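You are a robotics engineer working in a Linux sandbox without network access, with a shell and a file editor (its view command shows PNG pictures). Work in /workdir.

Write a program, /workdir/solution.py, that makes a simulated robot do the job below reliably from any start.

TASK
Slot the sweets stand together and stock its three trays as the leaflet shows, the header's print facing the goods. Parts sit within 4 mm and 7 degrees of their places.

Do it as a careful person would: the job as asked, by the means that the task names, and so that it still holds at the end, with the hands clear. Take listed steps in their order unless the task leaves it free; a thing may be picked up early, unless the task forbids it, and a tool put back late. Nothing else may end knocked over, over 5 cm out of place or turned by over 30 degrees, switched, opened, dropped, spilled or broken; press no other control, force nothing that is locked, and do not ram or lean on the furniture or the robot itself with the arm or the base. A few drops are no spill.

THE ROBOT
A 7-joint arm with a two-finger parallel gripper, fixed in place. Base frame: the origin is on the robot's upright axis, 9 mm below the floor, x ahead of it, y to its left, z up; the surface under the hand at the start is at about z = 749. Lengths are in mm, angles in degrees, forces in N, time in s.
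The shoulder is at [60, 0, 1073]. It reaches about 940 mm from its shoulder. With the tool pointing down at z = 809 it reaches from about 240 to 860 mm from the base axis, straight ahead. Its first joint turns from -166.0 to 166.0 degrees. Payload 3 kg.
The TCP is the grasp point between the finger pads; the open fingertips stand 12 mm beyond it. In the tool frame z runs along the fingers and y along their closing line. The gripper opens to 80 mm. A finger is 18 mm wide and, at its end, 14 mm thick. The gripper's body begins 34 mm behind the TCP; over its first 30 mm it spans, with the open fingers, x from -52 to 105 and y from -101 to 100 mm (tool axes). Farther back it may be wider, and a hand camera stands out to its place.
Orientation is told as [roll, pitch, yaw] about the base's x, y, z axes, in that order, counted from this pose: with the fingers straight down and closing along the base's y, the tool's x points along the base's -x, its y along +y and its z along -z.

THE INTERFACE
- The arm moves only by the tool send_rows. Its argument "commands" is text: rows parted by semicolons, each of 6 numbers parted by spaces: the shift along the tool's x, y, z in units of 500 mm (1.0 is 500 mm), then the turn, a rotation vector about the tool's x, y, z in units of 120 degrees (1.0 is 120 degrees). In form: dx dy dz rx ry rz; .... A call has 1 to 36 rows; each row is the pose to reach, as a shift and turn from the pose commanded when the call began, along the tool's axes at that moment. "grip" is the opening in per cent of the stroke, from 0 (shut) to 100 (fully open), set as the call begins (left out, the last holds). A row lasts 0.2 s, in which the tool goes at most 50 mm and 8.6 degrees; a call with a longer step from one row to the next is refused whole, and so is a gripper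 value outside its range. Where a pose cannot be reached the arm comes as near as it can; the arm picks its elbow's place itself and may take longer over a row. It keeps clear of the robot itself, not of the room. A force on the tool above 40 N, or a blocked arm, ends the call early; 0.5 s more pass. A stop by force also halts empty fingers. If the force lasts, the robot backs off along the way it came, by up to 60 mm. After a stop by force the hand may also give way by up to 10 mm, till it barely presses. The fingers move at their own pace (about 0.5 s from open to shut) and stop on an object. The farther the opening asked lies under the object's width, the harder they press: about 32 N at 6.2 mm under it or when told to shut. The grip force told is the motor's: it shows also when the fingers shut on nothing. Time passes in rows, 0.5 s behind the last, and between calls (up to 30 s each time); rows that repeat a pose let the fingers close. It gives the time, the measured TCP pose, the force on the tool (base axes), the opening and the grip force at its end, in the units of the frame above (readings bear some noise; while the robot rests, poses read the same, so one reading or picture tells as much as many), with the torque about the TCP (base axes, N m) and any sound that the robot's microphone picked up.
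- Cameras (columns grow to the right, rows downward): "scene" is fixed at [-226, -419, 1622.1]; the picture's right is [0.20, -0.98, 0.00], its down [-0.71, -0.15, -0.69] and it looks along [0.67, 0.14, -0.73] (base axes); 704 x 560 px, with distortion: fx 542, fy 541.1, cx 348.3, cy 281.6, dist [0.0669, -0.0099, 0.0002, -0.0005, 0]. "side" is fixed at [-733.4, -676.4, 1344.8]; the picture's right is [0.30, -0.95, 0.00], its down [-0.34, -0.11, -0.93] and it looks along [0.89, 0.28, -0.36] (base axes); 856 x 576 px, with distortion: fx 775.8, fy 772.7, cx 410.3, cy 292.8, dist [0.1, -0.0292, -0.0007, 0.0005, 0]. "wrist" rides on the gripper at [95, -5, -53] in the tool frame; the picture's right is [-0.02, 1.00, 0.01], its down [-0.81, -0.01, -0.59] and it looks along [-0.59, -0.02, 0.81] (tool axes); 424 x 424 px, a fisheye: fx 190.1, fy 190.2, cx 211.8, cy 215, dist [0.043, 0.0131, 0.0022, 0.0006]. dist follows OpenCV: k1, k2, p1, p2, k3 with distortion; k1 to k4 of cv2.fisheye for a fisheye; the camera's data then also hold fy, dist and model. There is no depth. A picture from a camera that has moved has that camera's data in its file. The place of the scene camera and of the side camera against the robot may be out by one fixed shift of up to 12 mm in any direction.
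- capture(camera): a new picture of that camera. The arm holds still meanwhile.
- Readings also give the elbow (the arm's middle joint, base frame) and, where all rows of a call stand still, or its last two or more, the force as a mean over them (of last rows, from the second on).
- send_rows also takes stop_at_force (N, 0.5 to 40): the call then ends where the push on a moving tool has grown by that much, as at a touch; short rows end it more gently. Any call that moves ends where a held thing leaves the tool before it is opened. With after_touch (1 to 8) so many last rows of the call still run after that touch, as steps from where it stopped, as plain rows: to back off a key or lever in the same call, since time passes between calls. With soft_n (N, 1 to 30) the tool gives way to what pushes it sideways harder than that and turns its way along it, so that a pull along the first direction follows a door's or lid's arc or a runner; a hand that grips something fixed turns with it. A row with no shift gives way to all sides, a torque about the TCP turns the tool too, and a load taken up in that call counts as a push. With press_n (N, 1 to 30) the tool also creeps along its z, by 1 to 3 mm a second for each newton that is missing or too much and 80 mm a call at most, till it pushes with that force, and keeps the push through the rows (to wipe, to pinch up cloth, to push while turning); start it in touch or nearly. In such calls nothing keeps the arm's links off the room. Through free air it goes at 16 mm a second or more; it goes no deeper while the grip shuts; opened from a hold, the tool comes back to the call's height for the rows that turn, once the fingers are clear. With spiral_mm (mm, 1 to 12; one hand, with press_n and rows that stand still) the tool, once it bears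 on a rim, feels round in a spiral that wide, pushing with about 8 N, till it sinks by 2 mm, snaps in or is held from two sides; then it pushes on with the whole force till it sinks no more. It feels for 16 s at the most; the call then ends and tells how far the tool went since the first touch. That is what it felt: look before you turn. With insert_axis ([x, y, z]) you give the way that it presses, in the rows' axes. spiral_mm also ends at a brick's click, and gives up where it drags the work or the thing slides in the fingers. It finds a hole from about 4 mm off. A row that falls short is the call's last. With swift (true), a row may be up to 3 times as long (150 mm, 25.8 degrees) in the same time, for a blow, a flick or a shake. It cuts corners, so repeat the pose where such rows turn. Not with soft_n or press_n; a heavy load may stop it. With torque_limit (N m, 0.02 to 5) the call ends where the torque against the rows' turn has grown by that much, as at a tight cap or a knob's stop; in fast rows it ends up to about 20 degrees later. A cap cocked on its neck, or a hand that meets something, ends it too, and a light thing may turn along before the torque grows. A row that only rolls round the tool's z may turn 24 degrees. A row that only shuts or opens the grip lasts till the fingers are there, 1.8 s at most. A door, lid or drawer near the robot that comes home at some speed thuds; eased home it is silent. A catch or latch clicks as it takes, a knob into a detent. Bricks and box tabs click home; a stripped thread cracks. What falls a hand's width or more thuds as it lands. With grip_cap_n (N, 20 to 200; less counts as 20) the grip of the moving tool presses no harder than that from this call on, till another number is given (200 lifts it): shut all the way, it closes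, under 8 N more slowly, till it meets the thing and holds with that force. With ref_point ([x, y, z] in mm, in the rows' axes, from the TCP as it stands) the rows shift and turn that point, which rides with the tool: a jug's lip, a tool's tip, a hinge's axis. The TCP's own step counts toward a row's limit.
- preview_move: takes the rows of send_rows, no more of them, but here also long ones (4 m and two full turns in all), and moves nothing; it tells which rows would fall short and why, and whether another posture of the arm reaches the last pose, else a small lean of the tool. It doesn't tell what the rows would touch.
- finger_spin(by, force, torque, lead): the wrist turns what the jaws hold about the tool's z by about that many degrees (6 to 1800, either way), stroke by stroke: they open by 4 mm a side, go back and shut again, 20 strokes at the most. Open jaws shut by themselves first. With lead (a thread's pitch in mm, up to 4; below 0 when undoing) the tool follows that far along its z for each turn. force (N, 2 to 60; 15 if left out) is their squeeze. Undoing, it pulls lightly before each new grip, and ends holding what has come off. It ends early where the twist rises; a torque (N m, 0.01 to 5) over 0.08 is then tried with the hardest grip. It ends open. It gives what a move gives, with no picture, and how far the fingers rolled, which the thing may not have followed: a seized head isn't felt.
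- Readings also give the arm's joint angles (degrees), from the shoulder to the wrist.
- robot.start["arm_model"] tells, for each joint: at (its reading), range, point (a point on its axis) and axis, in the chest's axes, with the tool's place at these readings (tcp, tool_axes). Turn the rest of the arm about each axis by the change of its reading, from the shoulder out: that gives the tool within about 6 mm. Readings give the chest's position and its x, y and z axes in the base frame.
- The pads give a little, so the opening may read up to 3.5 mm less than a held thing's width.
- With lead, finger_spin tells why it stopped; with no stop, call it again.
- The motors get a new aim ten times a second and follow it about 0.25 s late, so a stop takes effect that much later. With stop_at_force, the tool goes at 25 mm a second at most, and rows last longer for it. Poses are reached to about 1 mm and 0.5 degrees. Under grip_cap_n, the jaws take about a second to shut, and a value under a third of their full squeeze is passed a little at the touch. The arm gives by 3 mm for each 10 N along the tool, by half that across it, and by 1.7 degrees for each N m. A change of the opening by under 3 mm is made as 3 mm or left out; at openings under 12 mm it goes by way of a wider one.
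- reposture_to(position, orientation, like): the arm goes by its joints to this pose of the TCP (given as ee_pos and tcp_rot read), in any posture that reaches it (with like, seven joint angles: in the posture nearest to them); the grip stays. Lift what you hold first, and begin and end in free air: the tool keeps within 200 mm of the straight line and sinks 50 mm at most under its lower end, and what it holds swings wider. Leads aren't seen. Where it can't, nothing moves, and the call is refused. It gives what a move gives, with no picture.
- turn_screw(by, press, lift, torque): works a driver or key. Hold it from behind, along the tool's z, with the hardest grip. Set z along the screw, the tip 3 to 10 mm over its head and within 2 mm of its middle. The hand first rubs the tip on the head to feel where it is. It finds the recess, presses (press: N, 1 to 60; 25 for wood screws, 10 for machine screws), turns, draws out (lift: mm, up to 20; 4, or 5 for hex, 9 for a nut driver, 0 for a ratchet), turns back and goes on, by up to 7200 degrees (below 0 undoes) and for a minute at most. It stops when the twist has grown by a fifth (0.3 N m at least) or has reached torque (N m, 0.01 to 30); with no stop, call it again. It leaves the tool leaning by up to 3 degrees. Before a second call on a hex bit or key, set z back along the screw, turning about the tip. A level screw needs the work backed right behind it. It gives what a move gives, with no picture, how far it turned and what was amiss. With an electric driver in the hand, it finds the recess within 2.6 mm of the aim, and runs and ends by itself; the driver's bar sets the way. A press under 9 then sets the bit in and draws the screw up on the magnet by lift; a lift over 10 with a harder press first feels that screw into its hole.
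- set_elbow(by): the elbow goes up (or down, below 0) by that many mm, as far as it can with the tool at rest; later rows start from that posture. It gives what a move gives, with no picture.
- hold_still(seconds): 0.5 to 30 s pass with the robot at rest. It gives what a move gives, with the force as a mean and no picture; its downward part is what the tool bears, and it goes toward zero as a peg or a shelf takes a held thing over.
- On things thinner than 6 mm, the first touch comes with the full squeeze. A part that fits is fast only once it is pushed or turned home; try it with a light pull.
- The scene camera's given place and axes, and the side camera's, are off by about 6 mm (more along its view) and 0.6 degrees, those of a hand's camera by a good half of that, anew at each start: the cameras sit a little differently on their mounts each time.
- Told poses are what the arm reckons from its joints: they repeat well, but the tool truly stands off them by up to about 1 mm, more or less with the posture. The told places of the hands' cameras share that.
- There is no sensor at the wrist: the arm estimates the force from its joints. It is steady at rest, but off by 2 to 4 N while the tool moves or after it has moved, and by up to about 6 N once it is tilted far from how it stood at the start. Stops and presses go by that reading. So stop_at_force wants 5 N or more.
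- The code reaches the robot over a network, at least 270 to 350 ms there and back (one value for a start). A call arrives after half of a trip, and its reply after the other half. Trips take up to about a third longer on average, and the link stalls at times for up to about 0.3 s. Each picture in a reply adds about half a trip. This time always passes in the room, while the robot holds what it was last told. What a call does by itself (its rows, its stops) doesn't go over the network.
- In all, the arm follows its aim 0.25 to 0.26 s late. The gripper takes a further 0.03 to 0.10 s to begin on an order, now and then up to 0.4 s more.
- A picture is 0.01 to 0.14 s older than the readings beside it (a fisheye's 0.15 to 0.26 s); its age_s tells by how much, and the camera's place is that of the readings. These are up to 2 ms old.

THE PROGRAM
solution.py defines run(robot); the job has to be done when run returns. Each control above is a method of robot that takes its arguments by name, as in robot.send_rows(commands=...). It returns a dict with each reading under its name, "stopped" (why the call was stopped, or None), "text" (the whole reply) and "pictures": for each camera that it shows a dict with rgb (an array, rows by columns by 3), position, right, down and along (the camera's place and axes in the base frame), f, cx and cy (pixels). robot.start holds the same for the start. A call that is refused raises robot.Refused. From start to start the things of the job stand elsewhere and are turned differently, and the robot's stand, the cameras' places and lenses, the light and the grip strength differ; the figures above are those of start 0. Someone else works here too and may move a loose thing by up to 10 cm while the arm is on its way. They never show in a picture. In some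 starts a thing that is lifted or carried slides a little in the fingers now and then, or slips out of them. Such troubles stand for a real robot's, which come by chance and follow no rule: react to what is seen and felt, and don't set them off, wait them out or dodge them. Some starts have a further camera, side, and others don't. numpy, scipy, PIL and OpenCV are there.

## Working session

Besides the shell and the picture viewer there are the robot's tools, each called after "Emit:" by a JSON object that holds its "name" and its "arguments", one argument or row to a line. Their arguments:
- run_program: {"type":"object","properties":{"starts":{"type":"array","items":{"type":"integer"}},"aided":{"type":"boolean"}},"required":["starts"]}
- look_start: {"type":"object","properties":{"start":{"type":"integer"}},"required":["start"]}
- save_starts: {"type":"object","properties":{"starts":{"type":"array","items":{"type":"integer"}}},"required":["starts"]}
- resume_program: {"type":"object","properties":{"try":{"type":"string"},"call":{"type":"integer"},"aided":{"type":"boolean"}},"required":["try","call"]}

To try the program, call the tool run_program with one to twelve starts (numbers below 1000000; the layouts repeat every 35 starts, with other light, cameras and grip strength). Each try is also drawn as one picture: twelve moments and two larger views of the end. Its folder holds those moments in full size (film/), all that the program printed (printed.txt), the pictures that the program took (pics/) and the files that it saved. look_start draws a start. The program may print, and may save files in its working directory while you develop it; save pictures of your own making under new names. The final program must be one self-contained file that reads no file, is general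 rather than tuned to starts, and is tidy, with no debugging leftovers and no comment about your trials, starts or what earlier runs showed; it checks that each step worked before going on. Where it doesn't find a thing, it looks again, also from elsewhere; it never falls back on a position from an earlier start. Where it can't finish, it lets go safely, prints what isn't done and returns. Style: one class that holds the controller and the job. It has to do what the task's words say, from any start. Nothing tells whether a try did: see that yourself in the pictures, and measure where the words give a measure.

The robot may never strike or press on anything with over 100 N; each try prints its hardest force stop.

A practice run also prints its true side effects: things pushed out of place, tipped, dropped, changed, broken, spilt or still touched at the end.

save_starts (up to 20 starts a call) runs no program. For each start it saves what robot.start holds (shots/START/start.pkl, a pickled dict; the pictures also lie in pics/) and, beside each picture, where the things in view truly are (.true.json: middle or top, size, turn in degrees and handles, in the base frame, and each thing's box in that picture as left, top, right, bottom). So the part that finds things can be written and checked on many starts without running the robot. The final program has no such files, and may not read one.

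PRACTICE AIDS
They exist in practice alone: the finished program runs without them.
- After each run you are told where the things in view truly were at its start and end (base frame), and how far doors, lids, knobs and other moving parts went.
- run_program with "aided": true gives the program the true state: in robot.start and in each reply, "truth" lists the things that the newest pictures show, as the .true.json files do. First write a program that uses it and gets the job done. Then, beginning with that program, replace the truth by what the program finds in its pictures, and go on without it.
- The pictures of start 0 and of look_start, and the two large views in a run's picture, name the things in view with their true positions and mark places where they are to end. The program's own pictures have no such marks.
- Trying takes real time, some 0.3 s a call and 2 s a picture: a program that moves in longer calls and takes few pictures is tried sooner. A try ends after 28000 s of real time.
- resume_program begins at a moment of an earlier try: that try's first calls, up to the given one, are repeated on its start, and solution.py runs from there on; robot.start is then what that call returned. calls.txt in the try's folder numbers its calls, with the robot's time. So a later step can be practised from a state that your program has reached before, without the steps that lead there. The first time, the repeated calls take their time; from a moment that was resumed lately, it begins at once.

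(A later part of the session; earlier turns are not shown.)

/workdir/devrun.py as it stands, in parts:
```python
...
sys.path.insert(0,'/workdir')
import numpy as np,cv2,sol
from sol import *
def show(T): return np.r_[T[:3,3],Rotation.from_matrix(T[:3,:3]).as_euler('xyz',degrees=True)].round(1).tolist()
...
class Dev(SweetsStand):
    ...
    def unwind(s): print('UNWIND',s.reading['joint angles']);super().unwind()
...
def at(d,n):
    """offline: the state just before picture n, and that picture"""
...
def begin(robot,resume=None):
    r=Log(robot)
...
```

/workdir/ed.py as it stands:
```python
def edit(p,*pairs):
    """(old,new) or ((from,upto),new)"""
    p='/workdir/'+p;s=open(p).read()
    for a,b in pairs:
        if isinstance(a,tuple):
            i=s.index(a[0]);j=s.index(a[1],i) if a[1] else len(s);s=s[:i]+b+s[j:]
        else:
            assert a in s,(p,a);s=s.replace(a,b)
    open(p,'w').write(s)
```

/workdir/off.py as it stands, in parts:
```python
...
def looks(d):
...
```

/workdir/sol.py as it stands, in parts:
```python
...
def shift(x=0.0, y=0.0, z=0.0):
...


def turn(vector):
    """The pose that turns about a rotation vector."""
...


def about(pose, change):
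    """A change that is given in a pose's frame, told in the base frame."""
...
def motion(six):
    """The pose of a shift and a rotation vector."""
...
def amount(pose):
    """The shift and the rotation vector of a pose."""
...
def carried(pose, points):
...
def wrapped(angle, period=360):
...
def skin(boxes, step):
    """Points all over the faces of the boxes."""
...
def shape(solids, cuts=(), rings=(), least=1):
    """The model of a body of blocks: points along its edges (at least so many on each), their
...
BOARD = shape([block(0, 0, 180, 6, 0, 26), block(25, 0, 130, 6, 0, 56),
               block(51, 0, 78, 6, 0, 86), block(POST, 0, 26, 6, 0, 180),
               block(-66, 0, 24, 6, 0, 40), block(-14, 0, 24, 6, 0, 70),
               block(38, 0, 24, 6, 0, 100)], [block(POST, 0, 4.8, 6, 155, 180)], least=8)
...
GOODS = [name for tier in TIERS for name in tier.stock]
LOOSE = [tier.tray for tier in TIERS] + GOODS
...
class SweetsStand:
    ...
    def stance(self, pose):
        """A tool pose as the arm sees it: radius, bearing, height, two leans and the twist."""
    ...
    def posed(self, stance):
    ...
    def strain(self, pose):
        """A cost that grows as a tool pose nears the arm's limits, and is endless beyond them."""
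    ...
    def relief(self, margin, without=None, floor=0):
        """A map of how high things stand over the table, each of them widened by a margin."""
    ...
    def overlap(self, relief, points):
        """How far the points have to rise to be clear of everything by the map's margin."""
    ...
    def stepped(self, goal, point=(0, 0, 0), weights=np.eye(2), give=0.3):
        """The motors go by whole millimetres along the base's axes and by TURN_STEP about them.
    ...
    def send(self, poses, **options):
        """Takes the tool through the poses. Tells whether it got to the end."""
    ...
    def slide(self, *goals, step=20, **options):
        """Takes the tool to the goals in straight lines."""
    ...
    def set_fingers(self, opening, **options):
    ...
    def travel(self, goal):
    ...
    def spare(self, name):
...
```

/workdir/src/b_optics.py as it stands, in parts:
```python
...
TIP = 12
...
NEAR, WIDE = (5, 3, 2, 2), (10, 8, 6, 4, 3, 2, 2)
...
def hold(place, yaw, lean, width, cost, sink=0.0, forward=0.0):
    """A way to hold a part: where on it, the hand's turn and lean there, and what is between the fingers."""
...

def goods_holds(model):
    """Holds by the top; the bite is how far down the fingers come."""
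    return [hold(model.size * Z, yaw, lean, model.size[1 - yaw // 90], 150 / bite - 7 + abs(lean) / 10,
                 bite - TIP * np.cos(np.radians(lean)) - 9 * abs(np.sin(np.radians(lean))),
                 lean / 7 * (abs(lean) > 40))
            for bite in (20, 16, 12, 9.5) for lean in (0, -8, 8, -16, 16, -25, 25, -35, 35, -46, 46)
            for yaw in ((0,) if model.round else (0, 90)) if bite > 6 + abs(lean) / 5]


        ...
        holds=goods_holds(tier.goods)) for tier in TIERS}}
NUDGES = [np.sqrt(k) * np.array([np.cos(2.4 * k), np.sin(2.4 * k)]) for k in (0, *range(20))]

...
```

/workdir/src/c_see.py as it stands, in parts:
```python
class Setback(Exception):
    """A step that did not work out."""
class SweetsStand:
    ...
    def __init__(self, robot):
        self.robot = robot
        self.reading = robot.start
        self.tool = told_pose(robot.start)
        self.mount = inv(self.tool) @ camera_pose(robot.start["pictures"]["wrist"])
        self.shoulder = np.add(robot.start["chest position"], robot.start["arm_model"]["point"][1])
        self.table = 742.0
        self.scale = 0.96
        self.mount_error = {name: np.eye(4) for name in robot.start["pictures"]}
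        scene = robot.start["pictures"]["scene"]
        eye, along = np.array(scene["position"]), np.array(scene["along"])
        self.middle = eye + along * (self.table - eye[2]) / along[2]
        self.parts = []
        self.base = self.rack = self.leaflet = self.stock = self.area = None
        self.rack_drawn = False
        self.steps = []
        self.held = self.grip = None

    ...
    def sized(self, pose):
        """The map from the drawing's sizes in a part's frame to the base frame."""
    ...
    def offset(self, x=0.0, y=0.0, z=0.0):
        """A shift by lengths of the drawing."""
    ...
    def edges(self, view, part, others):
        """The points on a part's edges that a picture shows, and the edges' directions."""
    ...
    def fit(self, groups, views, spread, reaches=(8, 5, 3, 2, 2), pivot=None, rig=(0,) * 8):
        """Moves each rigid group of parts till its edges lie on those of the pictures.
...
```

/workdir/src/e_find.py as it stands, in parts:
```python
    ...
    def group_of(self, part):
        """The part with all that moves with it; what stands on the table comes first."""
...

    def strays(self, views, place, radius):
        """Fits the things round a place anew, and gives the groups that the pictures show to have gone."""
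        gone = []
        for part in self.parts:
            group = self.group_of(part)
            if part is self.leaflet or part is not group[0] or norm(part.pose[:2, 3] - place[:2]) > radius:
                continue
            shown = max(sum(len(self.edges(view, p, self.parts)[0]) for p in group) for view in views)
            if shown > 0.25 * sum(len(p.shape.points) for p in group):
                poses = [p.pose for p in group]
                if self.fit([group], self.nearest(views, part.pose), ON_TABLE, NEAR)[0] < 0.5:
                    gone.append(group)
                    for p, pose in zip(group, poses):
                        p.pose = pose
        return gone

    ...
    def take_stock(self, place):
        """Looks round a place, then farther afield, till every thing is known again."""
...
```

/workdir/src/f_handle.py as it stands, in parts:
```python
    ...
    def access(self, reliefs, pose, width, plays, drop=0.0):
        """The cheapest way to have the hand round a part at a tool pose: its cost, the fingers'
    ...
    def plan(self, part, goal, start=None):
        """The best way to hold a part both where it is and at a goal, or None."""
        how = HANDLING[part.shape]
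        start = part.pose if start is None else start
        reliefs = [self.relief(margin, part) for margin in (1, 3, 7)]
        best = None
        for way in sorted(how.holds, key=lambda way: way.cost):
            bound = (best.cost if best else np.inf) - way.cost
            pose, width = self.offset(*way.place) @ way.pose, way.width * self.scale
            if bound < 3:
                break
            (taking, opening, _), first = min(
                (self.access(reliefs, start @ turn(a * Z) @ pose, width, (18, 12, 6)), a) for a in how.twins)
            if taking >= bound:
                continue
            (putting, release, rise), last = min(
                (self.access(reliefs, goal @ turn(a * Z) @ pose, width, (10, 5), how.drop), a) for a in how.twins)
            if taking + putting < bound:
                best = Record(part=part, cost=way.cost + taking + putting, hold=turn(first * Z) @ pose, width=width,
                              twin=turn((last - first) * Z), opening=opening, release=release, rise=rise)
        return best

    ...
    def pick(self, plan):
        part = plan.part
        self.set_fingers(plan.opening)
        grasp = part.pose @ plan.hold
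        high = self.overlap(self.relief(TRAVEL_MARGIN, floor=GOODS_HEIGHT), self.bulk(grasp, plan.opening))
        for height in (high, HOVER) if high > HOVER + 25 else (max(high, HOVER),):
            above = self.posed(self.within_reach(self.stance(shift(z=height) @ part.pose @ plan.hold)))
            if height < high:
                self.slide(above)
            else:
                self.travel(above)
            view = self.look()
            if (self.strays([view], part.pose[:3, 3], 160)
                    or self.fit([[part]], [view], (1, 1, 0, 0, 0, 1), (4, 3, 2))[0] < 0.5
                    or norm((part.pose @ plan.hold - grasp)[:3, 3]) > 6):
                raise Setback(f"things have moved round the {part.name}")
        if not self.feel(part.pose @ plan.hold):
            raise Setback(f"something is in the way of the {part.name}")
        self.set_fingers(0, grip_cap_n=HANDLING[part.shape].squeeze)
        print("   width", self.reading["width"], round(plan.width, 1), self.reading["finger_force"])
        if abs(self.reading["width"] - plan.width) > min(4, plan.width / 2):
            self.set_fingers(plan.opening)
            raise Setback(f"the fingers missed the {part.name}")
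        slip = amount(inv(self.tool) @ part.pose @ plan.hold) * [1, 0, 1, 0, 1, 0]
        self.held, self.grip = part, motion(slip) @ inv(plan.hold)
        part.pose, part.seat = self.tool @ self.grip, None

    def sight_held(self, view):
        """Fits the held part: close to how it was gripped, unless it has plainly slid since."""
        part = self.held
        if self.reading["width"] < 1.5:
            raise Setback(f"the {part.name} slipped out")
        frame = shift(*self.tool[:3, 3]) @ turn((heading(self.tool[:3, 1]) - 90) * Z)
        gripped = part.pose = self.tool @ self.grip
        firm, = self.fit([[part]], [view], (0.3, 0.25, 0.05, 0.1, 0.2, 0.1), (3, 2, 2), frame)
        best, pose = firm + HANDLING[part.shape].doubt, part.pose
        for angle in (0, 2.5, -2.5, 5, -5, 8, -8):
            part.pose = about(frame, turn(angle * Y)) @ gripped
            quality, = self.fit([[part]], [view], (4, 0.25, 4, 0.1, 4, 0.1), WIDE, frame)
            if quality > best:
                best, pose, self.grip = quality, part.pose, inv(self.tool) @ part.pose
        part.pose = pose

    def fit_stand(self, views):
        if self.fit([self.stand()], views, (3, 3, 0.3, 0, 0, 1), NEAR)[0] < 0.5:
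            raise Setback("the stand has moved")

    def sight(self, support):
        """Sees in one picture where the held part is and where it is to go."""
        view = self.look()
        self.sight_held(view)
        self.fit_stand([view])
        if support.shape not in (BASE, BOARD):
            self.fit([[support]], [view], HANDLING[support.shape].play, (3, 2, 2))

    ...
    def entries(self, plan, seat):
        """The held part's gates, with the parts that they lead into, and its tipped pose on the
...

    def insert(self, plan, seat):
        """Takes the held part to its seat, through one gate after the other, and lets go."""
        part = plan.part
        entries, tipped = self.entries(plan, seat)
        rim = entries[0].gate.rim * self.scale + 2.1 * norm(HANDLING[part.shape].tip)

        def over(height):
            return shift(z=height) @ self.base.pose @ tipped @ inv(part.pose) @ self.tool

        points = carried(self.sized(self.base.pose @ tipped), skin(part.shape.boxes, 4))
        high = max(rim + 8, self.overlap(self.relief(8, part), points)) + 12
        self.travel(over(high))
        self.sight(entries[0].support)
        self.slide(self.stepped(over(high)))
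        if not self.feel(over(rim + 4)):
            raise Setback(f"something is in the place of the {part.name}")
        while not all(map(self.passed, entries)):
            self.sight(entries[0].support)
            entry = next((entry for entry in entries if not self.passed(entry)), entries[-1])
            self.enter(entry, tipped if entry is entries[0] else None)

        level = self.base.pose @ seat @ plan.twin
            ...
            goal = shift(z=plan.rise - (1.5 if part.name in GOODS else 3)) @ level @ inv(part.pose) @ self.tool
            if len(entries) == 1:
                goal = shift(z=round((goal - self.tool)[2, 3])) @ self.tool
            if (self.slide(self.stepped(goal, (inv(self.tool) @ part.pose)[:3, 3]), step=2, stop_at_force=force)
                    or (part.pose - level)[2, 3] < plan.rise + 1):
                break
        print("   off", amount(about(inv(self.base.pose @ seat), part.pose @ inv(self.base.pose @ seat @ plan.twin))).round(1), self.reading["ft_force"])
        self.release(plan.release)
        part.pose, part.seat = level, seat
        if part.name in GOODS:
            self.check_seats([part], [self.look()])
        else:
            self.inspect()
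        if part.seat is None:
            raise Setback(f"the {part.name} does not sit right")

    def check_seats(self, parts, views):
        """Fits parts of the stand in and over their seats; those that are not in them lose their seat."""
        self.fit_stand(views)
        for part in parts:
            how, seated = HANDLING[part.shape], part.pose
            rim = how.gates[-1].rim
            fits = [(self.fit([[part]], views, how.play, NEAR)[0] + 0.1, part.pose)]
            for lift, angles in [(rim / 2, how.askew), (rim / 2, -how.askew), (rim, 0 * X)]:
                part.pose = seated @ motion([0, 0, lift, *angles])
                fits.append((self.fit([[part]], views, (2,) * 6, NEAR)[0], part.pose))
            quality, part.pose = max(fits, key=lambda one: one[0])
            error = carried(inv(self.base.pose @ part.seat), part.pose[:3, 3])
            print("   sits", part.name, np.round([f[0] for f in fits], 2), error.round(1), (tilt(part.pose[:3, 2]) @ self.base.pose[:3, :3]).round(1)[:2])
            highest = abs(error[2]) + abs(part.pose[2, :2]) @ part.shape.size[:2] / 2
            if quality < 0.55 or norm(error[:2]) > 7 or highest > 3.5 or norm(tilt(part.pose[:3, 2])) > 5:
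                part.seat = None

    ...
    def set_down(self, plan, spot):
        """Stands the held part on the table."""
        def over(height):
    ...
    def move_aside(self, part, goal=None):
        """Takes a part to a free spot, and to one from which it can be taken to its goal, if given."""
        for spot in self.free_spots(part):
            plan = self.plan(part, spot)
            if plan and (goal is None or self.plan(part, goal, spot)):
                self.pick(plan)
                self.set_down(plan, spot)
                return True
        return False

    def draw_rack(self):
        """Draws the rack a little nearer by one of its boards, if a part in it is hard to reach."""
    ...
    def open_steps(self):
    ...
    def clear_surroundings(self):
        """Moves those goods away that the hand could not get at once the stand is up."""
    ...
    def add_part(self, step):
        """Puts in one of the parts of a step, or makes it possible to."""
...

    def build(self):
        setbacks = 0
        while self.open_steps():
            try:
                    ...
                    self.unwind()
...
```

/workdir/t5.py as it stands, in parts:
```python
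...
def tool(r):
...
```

View /workdir/v/a.png

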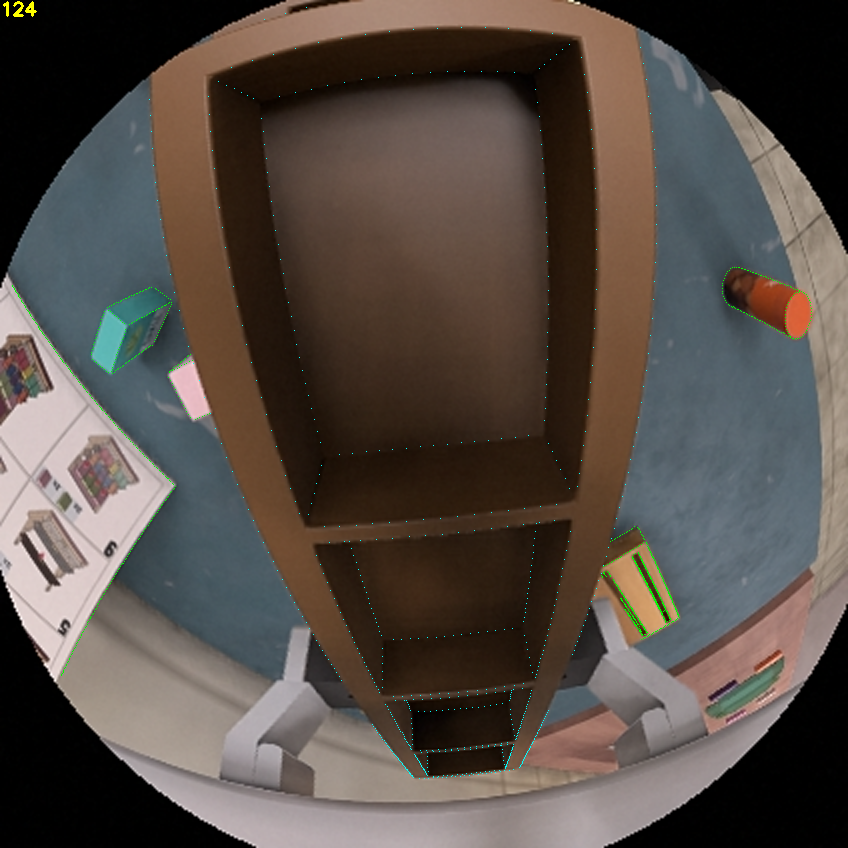

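```bash
cd /workdir && cat > t1.py <<'E'
from ed import edit
edit('src/c_see.py',("self.held = self.grip = None","self.held = self.grip = self.task = None"))
edit('src/f_handle.py',
("""                              twin=turn((last - first) * Z), opening=opening, release=release, rise=rise)""",
 """                              twin=turn((last - first) * Z), opening=opening, release=release, rise=rise,
                              start=start, seat=None)"""),
("self.held, self.grip = part, motion(slip) @ inv(plan.hold)","self.held, self.grip, self.task = part, motion(slip) @ inv(plan.hold), plan"),
("(4, 0.25, 4, 0.1, 4, 0.1), WIDE, frame)","(0, 0.25, 4, 0.1, 4, 0.1), WIDE, frame)"),
(("    def fit_stand","    def sight(self"),'''    def fit_stand(self, views):
        stand = self.stand()
        if self.shown(stand, views) > 60 and all(
                self.fit([stand], views, (3, 3, 0.3, 0, 0, 1), reaches)[0] < least
                for reaches, least in ((NEAR, 0.75), (WIDE, 0.5))):
            raise Setback("the stand has moved")

'''),
("    def insert(self, plan, seat):","    def insert(self, plan):"),
("""        part = plan.part
        entries, tipped""","""        part, seat = plan.part, plan.seat
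        entries, tipped"""),
(("        points = carried(self.sized(self.base.pose @ tipped)","        self.sight(entries[0].support)\n        self.slide(self.stepped(over"),
'''        ahead = about(self.base.pose, shift(0 if part.name in GOODS else -8))
        points = carried(self.sized(ahead @ self.base.pose @ tipped), skin(part.shape.boxes, 4))
        high = max(rim + 8, self.overlap(self.relief(6, part), points)) + 12
        self.travel(ahead @ over(high))
'''),
("""        part.pose, part.seat = level, seat
""","""        part.pose, part.seat = level @ inv(plan.twin), seat
        if part.shape is BOARD:
            self.press_home(part)
"""),
("    def check_seats(",'''    def press_home(self, board):
        """Presses with shut fingers on a board's front tab, which the tight slot holds back."""
        reliefs = [self.relief(margin) for margin in (1, 7, 14)]
        poses = [board.pose @ self.offset(*way.place) @ way.pose for way in PRESSES]
        costs = [way.cost + self.access(reliefs, pose, 0, [12])[0] for way, pose in zip(PRESSES, poses)]
        pose = poses[np.argmin(costs)]
        if min(costs) < np.inf:
            self.travel(shift(z=30) @ pose)
            self.set_fingers(0)
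            self.slide(shift(z=-7) @ pose, step=3, stop_at_force=25)
            print("   press", round(min(costs), 1), self.stance(pose).round(), (self.tool - pose)[:3, 3].round(1), self.reading["ft_force"])
            self.slide(shift(z=30) @ pose, step=8)

    def check_seats('''),
("""                self.pick(plan)
                self.slide(shift(z=25) @ self.tool, step=6)
                self.insert(plan, seat)""","""                plan.seat = seat
                self.pick(plan)
                self.slide(shift(z=25) @ self.tool, step=6)
                self.insert(plan)"""),
(("    def build(self):",None),'''    def recover(self):
        """Finds things again after a setback. Goods and trays in the hand go back to the table."""
        if self.held and self.reading["width"] < 1.5:
            self.held.pose, self.held = self.task.start, None
        place = self.tool[:3, 3]
        self.slide(shift(z=25) @ self.tool, step=4)
        self.take_stock(place)
        if self.held and self.held.name in LOOSE and self.task.start[2, 3] < self.table + 3:
            self.put_back()

    def put_back(self):
        self.task.release = self.task.opening
        self.set_down(self.task, self.task.start @ inv(self.task.twin))

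    def build(self):
        setbacks, in_doubt = 0, False
        while self.open_steps():
            try:
                if in_doubt:
                    self.recover()
                    in_doubt = False
                if self.held:
                    self.insert(self.task)
                    continue
                if max(abs(self.reading["joint angles"][k]) for k in (2, 4)) > 80:
                    self.unwind()
                if len(self.group_of(self.rack)) == 4 and not self.rack_drawn:
                    self.draw_rack()
                    self.rack_drawn = True
                self.clear_surroundings()
                self.add_part(self.open_steps()[0])
            except Setback as setback:
                print("SETBACK", setback)
                setbacks, in_doubt = setbacks + 1, True
                if setbacks > 4:
                    raise
'''))
edit('src/e_find.py',
("""            shown = max(sum(len(self.edges(view, p, self.parts)[0]) for p in group) for view in views)
            if shown > 0.25""","""            if self.shown(group, views) > 0.25"""),
("    def strays(",'''    def shown(self, group, views):
        """How many edge points of a group the best of the pictures should show."""
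        return max(sum(len(self.edges(view, part, self.parts)[0]) for part in group) for view in views)

    def strays('''))
edit('src/b_optics.py',
("NUDGES =",'''PRESSES = [hold((-68, 0, 40), yaw, lean, 0, abs(lean) / 3 + abs(wrapped(yaw, 180)) / 60, -reach_of_tips(lean))
           for yaw in range(0, 360, 30) for lean in (0, 12, -12, 24, -24)]
NUDGES ='''),
("bite - TIP * np.cos(np.radians(lean)) - 9 * abs(np.sin(np.radians(lean))),\n                 lean","bite - reach_of_tips(lean), lean"),
("def goods_holds",'''def reach_of_tips(lean):
    """How far under the TCP the fingertips of a leaning hand come."""
    return TIP * np.cos(np.radians(lean)) + 9 * abs(np.sin(np.radians(lean)))


def goods_holds'''))
edit('devrun.py',("import numpy as np,cv2,sol","import numpy as np,cv2,sol\nnp.set_printoptions(suppress=True)"))
E
python3 t1.py && sh build.sh && python3 -c "import sol"
```

```text
(no output)
```

Emit:
{"name": "run_program", "arguments": {
  "starts": [5,4,7,8],
  "aided": true
}}

```text
start 5: the program ran to its end; ended at 1036 s after 424 calls; force stops 0; side effects: none; picture: runs/016_start5/film.png
truly, at the start (base frame, mm): side board middle [651.0, 311.0, 828.0], turned -18.0 degrees; side board middle [683.0, 301.0, 828.0], turned -18.0 degrees; white stand tray middle [601.0, 341.0, 747.0], turned 72.0 degrees; mint gum pack middle [339.0, 142.0, 765.0], turned -129.0 degrees; mint gum pack middle [325.0, -333.0, 765.0], turned 64.0 degrees; lemon drop pack middle [385.0, -353.0, 765.0], turned -102.0 degrees; cherry drop pack middle [316.0, 59.0, 765.0], turned 17.0 degrees; cherry drop pack middle [246.0, -307.0, 765.0], turned 39.0 degrees; black stand tray middle [393.0, 344.0, 747.0], turned 70.0 degrees; hazelnut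 tube middle [301.0, -268.0, 773.0], turned 106.0 degrees; peanut tube middle [598.0, -250.0, 773.0], turned -41.0 degrees; raisin tube middle [529.0, -275.0, 773.0], turned -55.0 degrees; peanut tube middle [565.0, -309.0, 773.0], turned -115.0 degrees; hazelnut tube middle [299.0, 4.0, 773.0], turned 113.0 degrees; brown stand tray middle [484.0, 350.0, 747.0], turned 71.0 degrees; rose delight pack middle [243.0, -431.0, 773.0], turned -56.0 degrees
truly, at the end (base frame, mm): side board middle [533.0, 154.0, 827.0], turned 91.0 degrees; side board middle [535.0, -81.0, 827.0], turned 90.0 degrees; white stand tray middle [598.0, 36.0, 775.0], turned 90.0 degrees; mint gum pack middle [599.0, -7.0, 799.0], turned -89.0 degrees; mint gum pack middle [600.0, -51.0, 799.0], turned 91.0 degrees; lemon drop pack middle [599.0, 36.0, 799.0], turned 90.0 degrees; cherry drop pack middle [597.0, 122.0, 799.0], turned 90.0 degrees; cherry drop pack middle [598.0, 79.0, 799.0], turned 90.0 degrees; black stand tray middle [547.0, 37.0, 804.0], turned 91.0 degrees; hazelnut tube middle [547.0, -50.0, 836.0], turned -64.0 degrees; peanut tube middle [546.0, 80.0, 836.0], turned 39.0 degrees; raisin tube middle [548.0, 37.0, 836.0], turned 66.0 degrees; peanut tube middle [547.0, -6.0, 836.0], turned -35.0 degrees; hazelnut tube middle [547.0, 123.0, 836.0], turned 83.0 degrees; brown stand tray middle [498.0, 36.0, 833.0], turned -89.0 degrees; rose delight pack middle [500.0, -45.0, 864.0], turned 90.0 degrees

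start 4: the program ran to its end; ended at 449 s after 175 calls; force stops 0; side effects: none; picture: runs/016_start4/film.png
truly, at the start (base frame, mm): side board middle [172.0, 747.0, 841.0], turned 39.0 degrees; side board middle [199.0, 769.0, 841.0], turned 39.0 degrees; white stand tray middle [69.0, 642.0, 757.0], turned -42.0 degrees; mint gum pack middle [641.0, 468.0, 776.0], turned -127.0 degrees; mint gum pack middle [369.0, 145.0, 776.0], turned -47.0 degrees; lemon drop pack middle [739.0, 251.0, 776.0], turned 76.0 degrees; cherry drop pack middle [613.0, -27.0, 776.0], turned -87.0 degrees; cherry drop pack middle [568.0, 182.0, 776.0], turned -40.0 degrees; black stand tray middle [47.0, 557.0, 757.0], turned -46.0 degrees; hazelnut tube middle [191.0, 421.0, 784.0], turned -11.0 degrees; peanut tube middle [428.0, 147.0, 784.0], turned 109.0 degrees; raisin tube middle [625.0, 262.0, 784.0], turned -79.0 degrees; peanut tube middle [645.0, 109.0, 784.0], turned -127.0 degrees; hazelnut tube middle [778.0, 152.0, 784.0], turned 139.0 degrees; brown stand tray middle [115.0, 708.0, 757.0], turned -46.0 degrees; rose delight pack middle [485.0, 299.0, 783.0], turned 148.0 degrees
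truly, at the end (base frame, mm): side board middle [413.0, 372.0, 840.0], turned -82.0 degrees; side board middle [379.0, 613.0, 840.0], turned -82.0 degrees; white stand tray middle [331.0, 483.0, 786.0], turned -82.0 degrees; mint gum pack middle [641.0, 468.0, 776.0], turned -127.0 degrees; mint gum pack middle [369.0, 145.0, 776.0], turned -47.0 degrees; lemon drop pack middle [739.0, 251.0, 776.0], turned 76.0 degrees; cherry drop pack middle [613.0, -27.0, 776.0], turned -87.0 degrees; cherry drop pack middle [568.0, 182.0, 776.0], turned -40.0 degrees; black stand tray middle [382.0, 490.0, 816.0], turned -82.0 degrees; hazelnut tube middle [191.0, 421.0, 784.0], turned -11.0 degrees; peanut tube middle [428.0, 147.0, 784.0], turned 109.0 degrees; raisin tube middle [625.0, 262.0, 784.0], turned -79.0 degrees; peanut tube middle [645.0, 109.0, 784.0], turned -127.0 degrees; hazelnut tube middle [778.0, 152.0, 784.0], turned 139.0 degrees; brown stand tray middle [434.0, 498.0, 846.0], turned -82.0 degrees; rose delight pack middle [485.0, 299.0, 783.0], turned 148.0 degrees

start 7: the program ran to its end; ended at 1072 s after 474 calls; force stops 0; side effects: none; picture: runs/016_start7/film.png
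truly, at the start (base frame, mm): side board middle [527.0, 504.0, 837.0], turned -2.0 degrees; side board middle [560.0, 503.0, 837.0], turned -2.0 degrees; white stand tray middle [431.0, 545.0, 758.0], turned -77.0 degrees; mint gum pack middle [351.0, 242.0, 776.0], turned 130.0 degrees; mint gum pack middle [657.0, 161.0, 776.0], turned 111.0 degrees; lemon drop pack middle [447.0, -51.0, 776.0], turned 173.0 degrees; cherry drop pack middle [731.0, -90.0, 776.0], turned -8.0 degrees; cherry drop pack middle [528.0, -61.0, 776.0], turned -33.0 degrees; black stand tray middle [281.0, 469.0, 758.0], turned -67.0 degrees; hazelnut tube middle [531.0, -223.0, 783.0], turned -112.0 degrees; peanut tube middle [369.0, -99.0, 783.0], turned 80.0 degrees; raisin tube middle [535.0, -125.0, 783.0], turned 100.0 degrees; peanut tube middle [655.0, 30.0, 783.0], turned -6.0 degrees; hazelnut tube middle [477.0, -315.0, 783.0], turned 71.0 degrees; brown stand tray middle [355.0, 474.0, 758.0], turned -65.0 degrees; rose delight pack middle [670.0, -46.0, 783.0], turned -59.0 degrees
truly, at the end (base frame, mm): side board middle [523.0, 92.0, 836.0], turned -85.0 degrees; side board middle [502.0, 322.0, 836.0], turned -85.0 degrees; white stand tray middle [450.0, 200.0, 786.0], turned -85.0 degrees; mint gum pack middle [441.0, 286.0, 809.0], turned 95.0 degrees; mint gum pack middle [445.0, 242.0, 809.0], turned -84.0 degrees; lemon drop pack middle [449.0, 200.0, 809.0], turned -85.0 degrees; cherry drop pack middle [454.0, 158.0, 809.0], turned 95.0 degrees; cherry drop pack middle [457.0, 115.0, 809.0], turned 95.0 degrees; black stand tray middle [499.0, 206.0, 814.0], turned -85.0 degrees; hazelnut tube middle [507.0, 121.0, 845.0], turned -37.0 degrees; peanut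 tube middle [503.0, 164.0, 845.0], turned -105.0 degrees; raisin tube middle [500.0, 205.0, 845.0], turned 155.0 degrees; peanut tube middle [496.0, 248.0, 845.0], turned 28.0 degrees; hazelnut tube middle [491.0, 290.0, 845.0], turned 146.0 degrees; brown stand tray middle [548.0, 210.0, 843.0], turned -85.0 degrees; rose delight pack middle [555.0, 131.0, 873.0], turned -85.0 degrees

start 8: the program ran to its end; ended at 243 s after 82 calls; force stops 0; side effects: none; picture: runs/016_start8/film.png
truly, at the start (base frame, mm): side board middle [725.0, 313.0, 833.0], turned -31.0 degrees; side board middle [755.0, 295.0, 833.0], turned -31.0 degrees; white stand tray middle [421.0, 431.0, 748.0], turned -69.0 degrees; mint gum pack middle [682.0, -230.0, 768.0], turned -135.0 degrees; mint gum pack middle [592.0, -454.0, 768.0], turned 45.0 degrees; lemon drop pack middle [732.0, -64.0, 768.0], turned 133.0 degrees; cherry drop pack middle [489.0, -200.0, 768.0], turned -98.0 degrees; cherry drop pack middle [763.0, -10.0, 768.0], turned 140.0 degrees; black stand tray middle [322.0, 370.0, 748.0], turned -81.0 degrees; hazelnut tube middle [568.0, -139.0, 776.0], turned 168.0 degrees; peanut tube middle [561.0, -196.0, 776.0], turned 52.0 degrees; raisin tube middle [433.0, -301.0, 776.0], turned 80.0 degrees; peanut tube middle [527.0, -317.0, 776.0], turned -15.0 degrees; hazelnut tube middle [406.0, 138.0, 776.0], turned 178.0 degrees; brown stand tray middle [517.0, 408.0, 748.0], turned -62.0 degrees; rose delight pack middle [673.0, -144.0, 775.0], turned 176.0 degrees
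truly, at the end (base frame, mm): side board middle [543.0, 200.0, 832.0], turned 98.0 degrees; side board middle [755.0, 295.0, 833.0], turned -31.0 degrees; white stand tray middle [421.0, 431.0, 748.0], turned -69.0 degrees; mint gum pack middle [682.0, -230.0, 768.0], turned -135.0 degrees; mint gum pack middle [592.0, -454.0, 768.0], turned 45.0 degrees; lemon drop pack middle [732.0, -64.0, 768.0], turned 133.0 degrees; cherry drop pack middle [489.0, -200.0, 768.0], turned -98.0 degrees; cherry drop pack middle [763.0, -10.0, 768.0], turned 140.0 degrees; black stand tray middle [322.0, 370.0, 748.0], turned -81.0 degrees; hazelnut tube middle [568.0, -139.0, 776.0], turned 168.0 degrees; peanut tube middle [561.0, -196.0, 776.0], turned 52.0 degrees; raisin tube middle [433.0, -301.0, 776.0], turned 80.0 degrees; peanut tube middle [527.0, -317.0, 776.0], turned -15.0 degrees; hazelnut tube middle [406.0, 138.0, 776.0], turned 178.0 degrees; brown stand tray middle [517.0, 408.0, 748.0], turned -62.0 degrees; rose delight pack middle [673.0, -144.0, 775.0], turned 176.0 degrees
```

```bash
cd /workdir && cat > rep.sh <<'E'
# brief report of a batch
for d in runs/$1_start*; do echo "## $d steps $(grep -c '^== ' $d/out.txt) misses $(grep -c 'gate.*False' $d/out.txt) $(grep DONE $d/out.txt)"
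grep -E "SETBACK|SLID|GONE|FOUND|ASIDE|UNWIND|draw|Error|Refused|sound|reach$2" $d/out.txt | cut -c1-170 | uniq -c | head -${3:-14}; done
E
sh rep.sh 016 "|press"
```

```text
## runs/016_start4 steps 11 misses 0     S.build();S.mark('DONE')
      1    press 8.1 [ 461.   52. -271.   -0.    0.  -44.] [0.5 0.4 0.1] [-3.1, -3.6, 16.8]
      1    press 15.9 [ 653.   67. -269.   24.    0.   91.] [0.5 0.7 0.7] [-2.6, -0.9, 17.6]
      1    SLID 88 [0.2, 0.0, 12.6, 0.0, 0.0, 0.0]
      1 SETBACK cannot get hold of the header
      1 FOUND True []
      1 SETBACK cannot get hold of the header
      1 FOUND True []
      1 SETBACK cannot get hold of the header
      1 FOUND True []
      1 SETBACK cannot get hold of the header
      1 FOUND True []
      1 SETBACK cannot get hold of the header
## runs/016_start5 steps 23 misses 0 == DONE @424 t=1036 cpu=94
      1    press 7.9 [ 552.   16. -282.   -0.    0.  -16.] [ 1.1  0.4 -0.3] [-3.8, -1.6, 17.4]
      1    press 7.8 [ 548.   -8. -282.   -0.    0.    9.] [ 0.4 -0.6  0.3] [-5.7, 0.3, 16.6]
      1    SLID 114 [-0.0, 0.2, -0.2, 0.0, -0.1, 0.0]
      1    SLID 222 [-0.0, 0.1, -0.1, 0.0, -1.6, 0.0]
      1    SLID 241 [-0.0, 0.1, 0.3, 0.0, -1.0, 0.0]
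      1    SLID 275 [0.0, -0.1, -0.8, 0.0, 1.4, 0.0]
      1    SLID 292 [-0.1, -0.0, 0.4, -0.0, -0.3, -0.0]
      1    SLID 323 [-0.3, 0.0, 1.0, -0.0, -0.4, 0.0]
      1    SLID 356 [-0.5, 0.2, -0.7, -0.0, -0.1, 0.0]
      1 ASIDE pistachio pack True
## runs/016_start7 steps 23 misses 19 == DONE @474 t=1071 cpu=105
      1    press 7.9 [ 405.   12. -270.   -0.    0.   -6.] [ 0.5 -0.  -1.1] [-6.5, -1.8, 21.7]
      1    press 8.0 [ 488.   40. -272.   -0.    0.  -35.] [ 0.1  0.5 -0.2] [-4.7, -0.8, 19.8]
      1 GONE [('brown tray', [356.0, 474.0])] 137
      1 SETBACK things have moved round the brown tray
      1 GONE [('brown tray', [356.0, 474.0])] 144
      1 FOUND True [('brown tray', [428.4, 523.3, 748.2, 0.0, 0.0, 25.6])]
      1    SLID 185 [0.1, -0.3, -1.1, -0.1, -3.1, 0.1]
      1    SLID 231 [-0.1, -0.4, -0.2, 0.0, 2.0, -0.0]
      1    SLID 350 [0.0, -0.4, 0.3, 0.1, -1.4, -0.0]
      1    SLID 366 [0.0, -0.3, -0.2, 0.0, -1.2, -0.0]
      1    SLID 386 [0.0, -0.4, 0.1, 0.0, -1.3, -0.0]
      1    SLID 389 [-0.1, 0.1, -0.2, -0.1, 2.0, -0.0]
      1    SLID 395 [-0.2, -0.0, -0.4, -0.0, 0.8, 0.0]
      1    SLID 413 [-0.2, -0.1, -0.3, -0.0, 0.6, 0.0]
## runs/016_start8 steps 7 misses 0     S.build();S.mark('DONE')
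      1    press 8.9 [ 588.   21. -279.   -0.    0.  167.] [ 0.5  0.3 -0.3] [-3.7, -1.3, 15.3]
      1 UNWIND [-76.7, 36.8, 104.6, 130.5, -38.9, 66.3, -138.1]
      1 SETBACK cannot get hold of the side board
      1 FOUND True []
      1 SETBACK cannot get hold of the side board
      1 FOUND True []
      1 SETBACK cannot get hold of the side board
      1 FOUND True []
      1 SETBACK cannot get hold of the side board
      1 FOUND True []
      1 SETBACK cannot get hold of the side board
```

View /workdir/runs/016_start7/film.png

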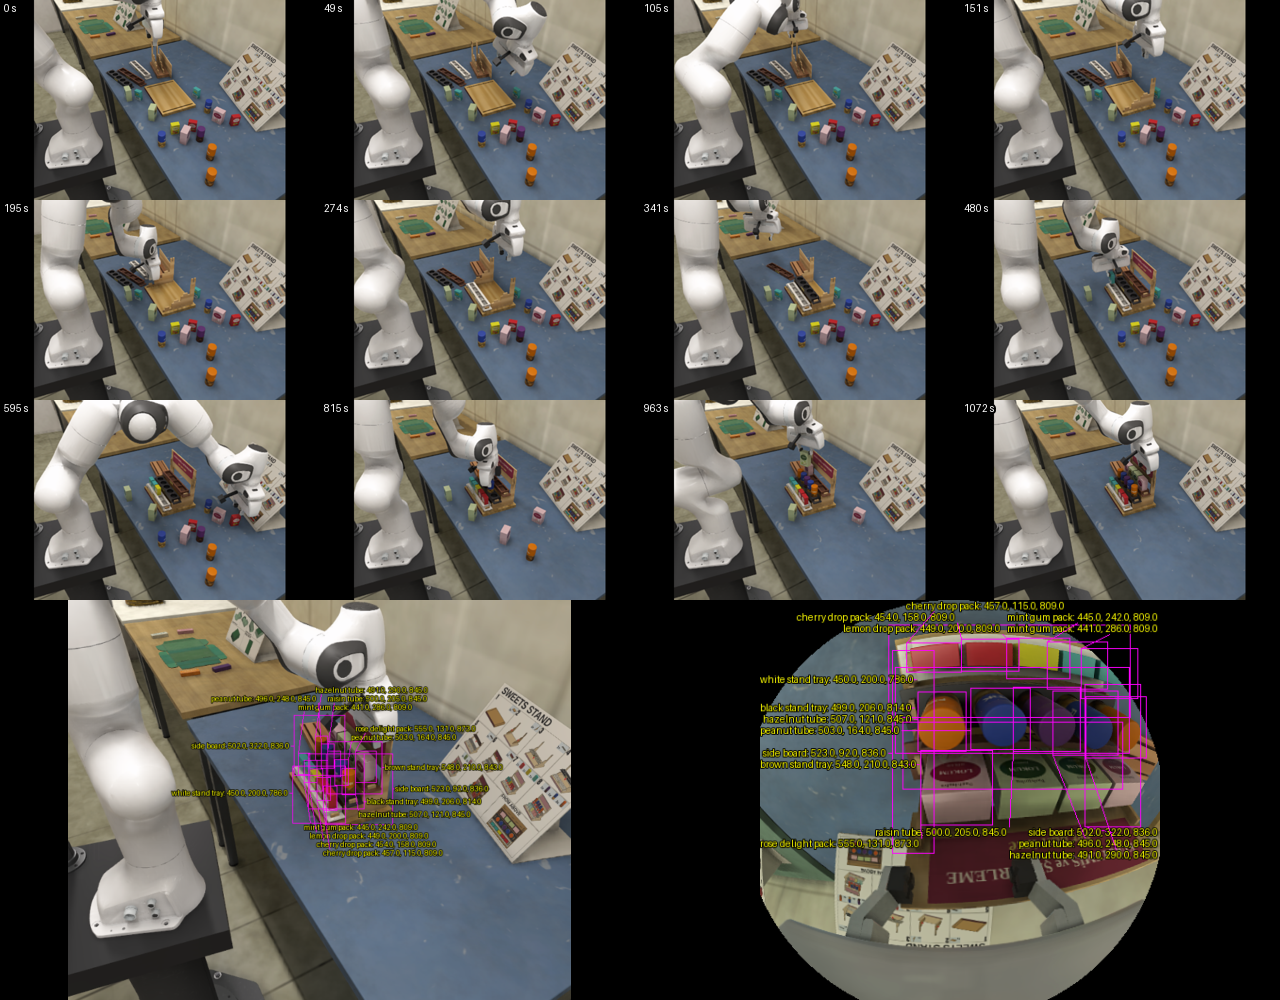

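```bash
cd /workdir && grep -E "plan|False|off " runs/016_start7/out.txt | grep -B1 -A1 False | cut -c1-150 | head -50; grep -E "plan" runs/016_start8/out.txt | cut -c1-150; cat > t1.py <<'E'
from off import *
for d,name in (('016_start4','header'),('016_start8','side board')):
    S,v=at(d,looks(d)[-1])
    p=S.spare(name)[0];seat=S.open_steps()[0][0][1]
    print(d,show(p.pose),show(S.base.pose),S.table-S.shoulder[2])
    how=HANDLING[p.shape];R=[S.relief(m,p) for m in (1,3,7)]
    for w in how.holds:
        T=S.offset(*w.place)@w.pose
        a=S.access(R,p.pose@T,w.width,(18,12,6))[0];b=S.access(R,S.base.pose@seat@T,w.width,(10,5))[0]
        if a<1e3 or name!='header': print(w.place,show(w.pose@FINGERS_DOWN)[3:],round(a,1),round(S.strain(p.pose@T),1),round(b,1),round(S.strain(S.base.pose@seat@T),1),S.stance(S.base.pose@seat@T).round()[[0,3,4,5]]) if name=='header' and w.place[1]%60==0 or name!='header' and w.place[2] in(84,172) else 0
E
python3 t1.py
```

```text
   plan side board cost 12.0 open 18/10 rise 0.0 [72.9, 0.0, 162.7, 0.0, 0.0, 0.0] [763.0, 49.0, -157.0, -0.0, 0.0, 40.0]
   gate [0 0] [0. 0.] False [1.  1.4 0.3] stop
   off [ 0.9 -0.   0.7  0.1 -0.   0.2] [-1.0, -1.9, 4.4]
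   plan white tray cost 4.0 open 18/10 rise 0.0 [0.0, 0.0, 15.0, 0.0, 0.0, 90.0] [659.0, 56.0, -310.0, -0.0, 0.0, 47.0]
   gate [-122    0] [0. 0.] False [ 2.1  0.3 -2. ] stop
   gate [-122    0] [0. 0.] False [0.5 0.3 0.2] stop
   gate [-122    0] [-0.7  0.7] False [ 0.1 -0.5  0.1] stop
   off [-0.4 -1.   0.1 -0.8 -0.2  0.1] [-2.0, -1.0, 1.6]
--
   plan mint pack cost 30.3 open 18/10 rise 10.5 [0.0, 0.0, 61.3, 0.0, -16.0, 180.0] [618.0, 15.0, -264.0, -2.0, 16.0, 185.0]
   gate [0 0] [0. 0.] False [-0.3 -0.5 -0.1] stop
   gate [0 0] [0. 0.] False [-0.1 -0.7 -0.2] stop
   gate [0 0] [-0.7  0.7] False [ 0.7  0.3 -0.5] stop
   gate [0 0] [ 0.1 -1.4] False [-0.1 -0.5  0. ] stop
   off [ 1.  -0.2  9.5 -0.4 -0.2  0. ] [-1.0, -3.1, 2.8]
--
   plan raisin tube cost 11.8 open 18/10 rise 0.0 [0.0, 0.0, 65.0, 0.0, -8.0, -10.0] [492.0, -15.0, -260.0, 1.0, -8.0, 5.0]
   gate [0 0] [0. 0.] False [1.  0.5 1.8] stop
   off [ 1.4 -1.4  0.3 -0.7 -0.3 -0.1] [-2.2, -2.9, 4.0]
--
   plan rose pack cost 13.6 open 18/10 rise 0.0 [0.0, 0.0, 69.6, 0.0, -25.0, 0.0] [425.0, -15.0, -255.0, 12.0, 22.0, 150.0]
   gate [0 0] [0. 0.] False [ 1.3 -1.1 -0.4] stop
   gate [0 0] [0. 0.] False [ 0.2 -0.5  0.1] stop
   gate [0 0] [-0.7  0.7] False [-0.5  1.3 -0.3] stop
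   gate [0 0] [ 0.1 -1.4] False [ 0.5 -1.3  0.4] stop
   gate [0 0] [1.1 1.4] False [ 1.4 -0.3  0.3] stop
   gate [0 0] [-2.  -0.3] False [-1.7 -0.6  0.1] stop
   gate [0 0] [ 1.9 -1.2] False [ 1.9 -0.2 -0.1] stop
   gate [0 0] [-0.6  2.4] False [-0.2  1.2 -0. ] stop
   gate [0 0] [-1.2 -2.3] False [-0.6 -1.6 -0.2] stop
   off [ 2.1 -1.9  1.2 -0.1 -0.1  0.3] [-1.5, -4.3, 9.7]
   plan pistachio pack cost 20.4 open 18/10 rise 10.5 [0.0, 0.0, 74.6, 0.0, -8.0, 180.0] [354.0, 48.0, -250.0, 6.0, 6.0, 136.0]
   gate [0 0] [0. 0.] False [ 0.8 -0.7 -0.3] stop
   off [ 0.2 -1.4  9.1  0.2  0.1 -0.1] [-0.7, -0.8, 2.0]
   plan side board cost 13.5 open 6/10 rise 0.0 [20.0, 0.0, 83.8, 0.0, -20.0, 0.0] [750.0, 26.0, -246.0, 11.0, -17.0, 33.0]
016_start4 [225.9, 790.9, 750.7, 0.0, 0.0, -140.9] [396.4, 490.9, 745.3, 0.0, 0.0, 7.9] -327.3139421661299
(0, 60, 91) [0.0, -30.0, -90.0] 4.4 3.5 inf inf [691. -21.  22. 224.]
(0, 60, 91) [0.0, -20.0, -90.0] 3.1 2.2 inf inf [691. -14.  14. 224.]
(0, 60, 91) [0.0, -10.0, -90.0] 2.3 1.4 inf inf [691.  -7.   7. 224.]
(0, 60, 91) [0.0, 0.0, -90.0] 2.0 1.1 inf inf [691.  -0.   0. 224.]
(0, 60, 91) [0.0, 10.0, -90.0] 4.9 3.6 inf inf [691.   7.  -7. 224.]
(0, 0, 91) [0.0, -30.0, -90.0] 4.0 3.1 inf inf [ 649.  -22.   20. -133.]
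(0, 0, 91) [0.0, -20.0, -90.0] 3.2 2.3 inf inf [ 649.  -15.   14. -133.]
(0, 0, 91) [0.0, -10.0, -90.0] 3.3 2.4 inf inf [ 649.   -7.    7. -133.]
(0, -60, 91) [0.0, -30.0, -90.0] 4.9 4.0 inf inf [ 610.  -23.   19. -129.]
016_start8 [754.0, 294.4, 742.6, 0.0, 0.0, 59.0] [558.3, 78.0, 737.9, 0.0, 0.0, -172.5] -335.28215175386856
(20, 0, 84) [0.0, -20.0, 0.0] inf 2.1 inf inf [497.  -4.  20. 193.]
(23, 0, 84) [0.0, -26.0, 0.0] inf 3.1 inf inf [494.  -6.  25. 193.]
(27, 0, 84) [0.0, -26.0, 0.0] inf 3.0 inf inf [490.  -6.  25. 193.]
(30, 0, 84) [0.0, -32.0, 0.0] inf 4.3 inf inf [487.  -7.  31. 193.]
(32, 0, 84) [0.0, -39.0, 0.0] inf 5.4 inf inf [485.  -9.  38. 193.]
(32, 0, 84) [0.0, -46.0, 0.0] inf 6.6 inf inf [485. -10.  45. 193.]
(77, 0, 172) [0.0, -40.0, 0.0] 5.5 4.6 inf inf [441. -10.  39. 194.]
(77, 0, 172) [0.0, -20.0, 0.0] 2.6 1.7 inf inf [441.  -5.  19. 194.]
(77, 0, 172) [0.0, 0.0, 0.0] inf inf 7.0 5.4 [441.  -0.   0. 194.]
(77, 0, 172) [0.0, 20.0, 0.0] inf inf inf inf [441.   5. -19. 194.]
(77, 0, 172) [0.0, -40.0, 180.0] inf inf inf inf [441.  10. -39.  14.]
(77, 0, 172) [0.0, -20.0, 180.0] inf inf 3.9 2.3 [441.   5. -19.  14.]
(77, 0, 172) [0.0, 0.0, 180.0] inf inf 2.1 0.5 [441.  -0.   0.  14.]
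(77, 0, 172) [0.0, 20.0, 180.0] inf inf 2.3 0.7 [441.  -5.  19.  14.]
```

```bash
cd /workdir && python3 -c "
import pickle;s=pickle.load(open('shots/0/start.pkl','rb'));print(s['arm_model']['range'])"; cat > solution.py <<'E'
import sys; sys.path.insert(0,'/workdir')
from devrun import *
def run(robot):
    S=begin(robot)
    sys.stdout=open('out.txt','w',buffering=1)
    for r in (420,650,790):
      for end in (1,-1):
        S.unwind()
        P=lambda t:S.posed([r,0,-150 if r<700 else -200,0,0,45+end*t])
        S.slide(P(0));t0=0
        for t in (140,160,175,190,205,100,0):
            ok=S.send([P(a) for a in np.linspace(t0,t,int(abs(t-t0)/6)+3)][1:]+[P(t)]);t0=t
            print(r,end*t,ok,S.reading['joint angles'],amount(inv(P(t))@S.tool).round(1))
            if not ok: break
E
```

```text
[[-164.0, 164.0], [-99.0, 99.0], [-164.0, 164.0], [6.0, 174.0], [-164.0, 164.0], [-33.0, 179.0], [-209.0, 119.0]]
```

Emit:
{"name": "run_program", "arguments": {
  "starts": [4],
  "aided": true
}}

```text
start 4: the program crashed; ended at 173 s after 48 calls; force stops 0; side effects: none; picture: runs/017_start4/film.png
truly, at the start (base frame, mm): side board middle [172.0, 747.0, 841.0], turned 39.0 degrees; side board middle [199.0, 769.0, 841.0], turned 39.0 degrees; white stand tray middle [69.0, 642.0, 757.0], turned -42.0 degrees; mint gum pack middle [641.0, 468.0, 776.0], turned -127.0 degrees; mint gum pack middle [369.0, 145.0, 776.0], turned -47.0 degrees; lemon drop pack middle [739.0, 251.0, 776.0], turned 76.0 degrees; cherry drop pack middle [613.0, -27.0, 776.0], turned -87.0 degrees; cherry drop pack middle [568.0, 182.0, 776.0], turned -40.0 degrees; black stand tray middle [47.0, 557.0, 757.0], turned -46.0 degrees; hazelnut tube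 middle [191.0, 421.0, 784.0], turned -11.0 degrees; peanut tube middle [428.0, 147.0, 784.0], turned 109.0 degrees; raisin tube middle [625.0, 262.0, 784.0], turned -79.0 degrees; peanut tube middle [645.0, 109.0, 784.0], turned -127.0 degrees; hazelnut tube middle [778.0, 152.0, 784.0], turned 139.0 degrees; brown stand tray middle [115.0, 708.0, 757.0], turned -46.0 degrees; rose delight pack middle [485.0, 299.0, 783.0], turned 148.0 degrees
truly, at the end (base frame, mm): side board middle [172.0, 747.0, 841.0], turned 39.0 degrees; side board middle [199.0, 769.0, 841.0], turned 39.0 degrees; white stand tray middle [69.0, 642.0, 757.0], turned -42.0 degrees; mint gum pack middle [641.0, 468.0, 776.0], turned -127.0 degrees; mint gum pack middle [369.0, 145.0, 776.0], turned -47.0 degrees; lemon drop pack middle [739.0, 251.0, 776.0], turned 76.0 degrees; cherry drop pack middle [613.0, -27.0, 776.0], turned -87.0 degrees; cherry drop pack middle [568.0, 182.0, 776.0], turned -40.0 degrees; black stand tray middle [47.0, 557.0, 757.0], turned -46.0 degrees; hazelnut tube middle [191.0, 421.0, 784.0], turned -11.0 degrees; peanut tube middle [428.0, 147.0, 784.0], turned 109.0 degrees; raisin tube middle [625.0, 262.0, 784.0], turned -79.0 degrees; peanut tube middle [645.0, 109.0, 784.0], turned -127.0 degrees; hazelnut tube middle [778.0, 152.0, 784.0], turned 139.0 degrees; brown stand tray middle [115.0, 708.0, 757.0], turned -46.0 degrees; rose delight pack middle [485.0, 299.0, 783.0], turned 148.0 degrees
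Traceback (most recent call last):
  File "solution.py", line 8, in run
    S.unwind()
    ~~~~~~~~^^
  File "/workdir/devrun.py", line 76, in unwind
    def unwind(s): print('UNWIND',s.reading['joint angles']);super().unwind()
                                                             ~~~~~~~~~~~~~~^^
  File "/workdir/sol.py", line 789, in unwind
    raise Setback("the arm is stuck")
sol.Setback: the arm is stuck
```

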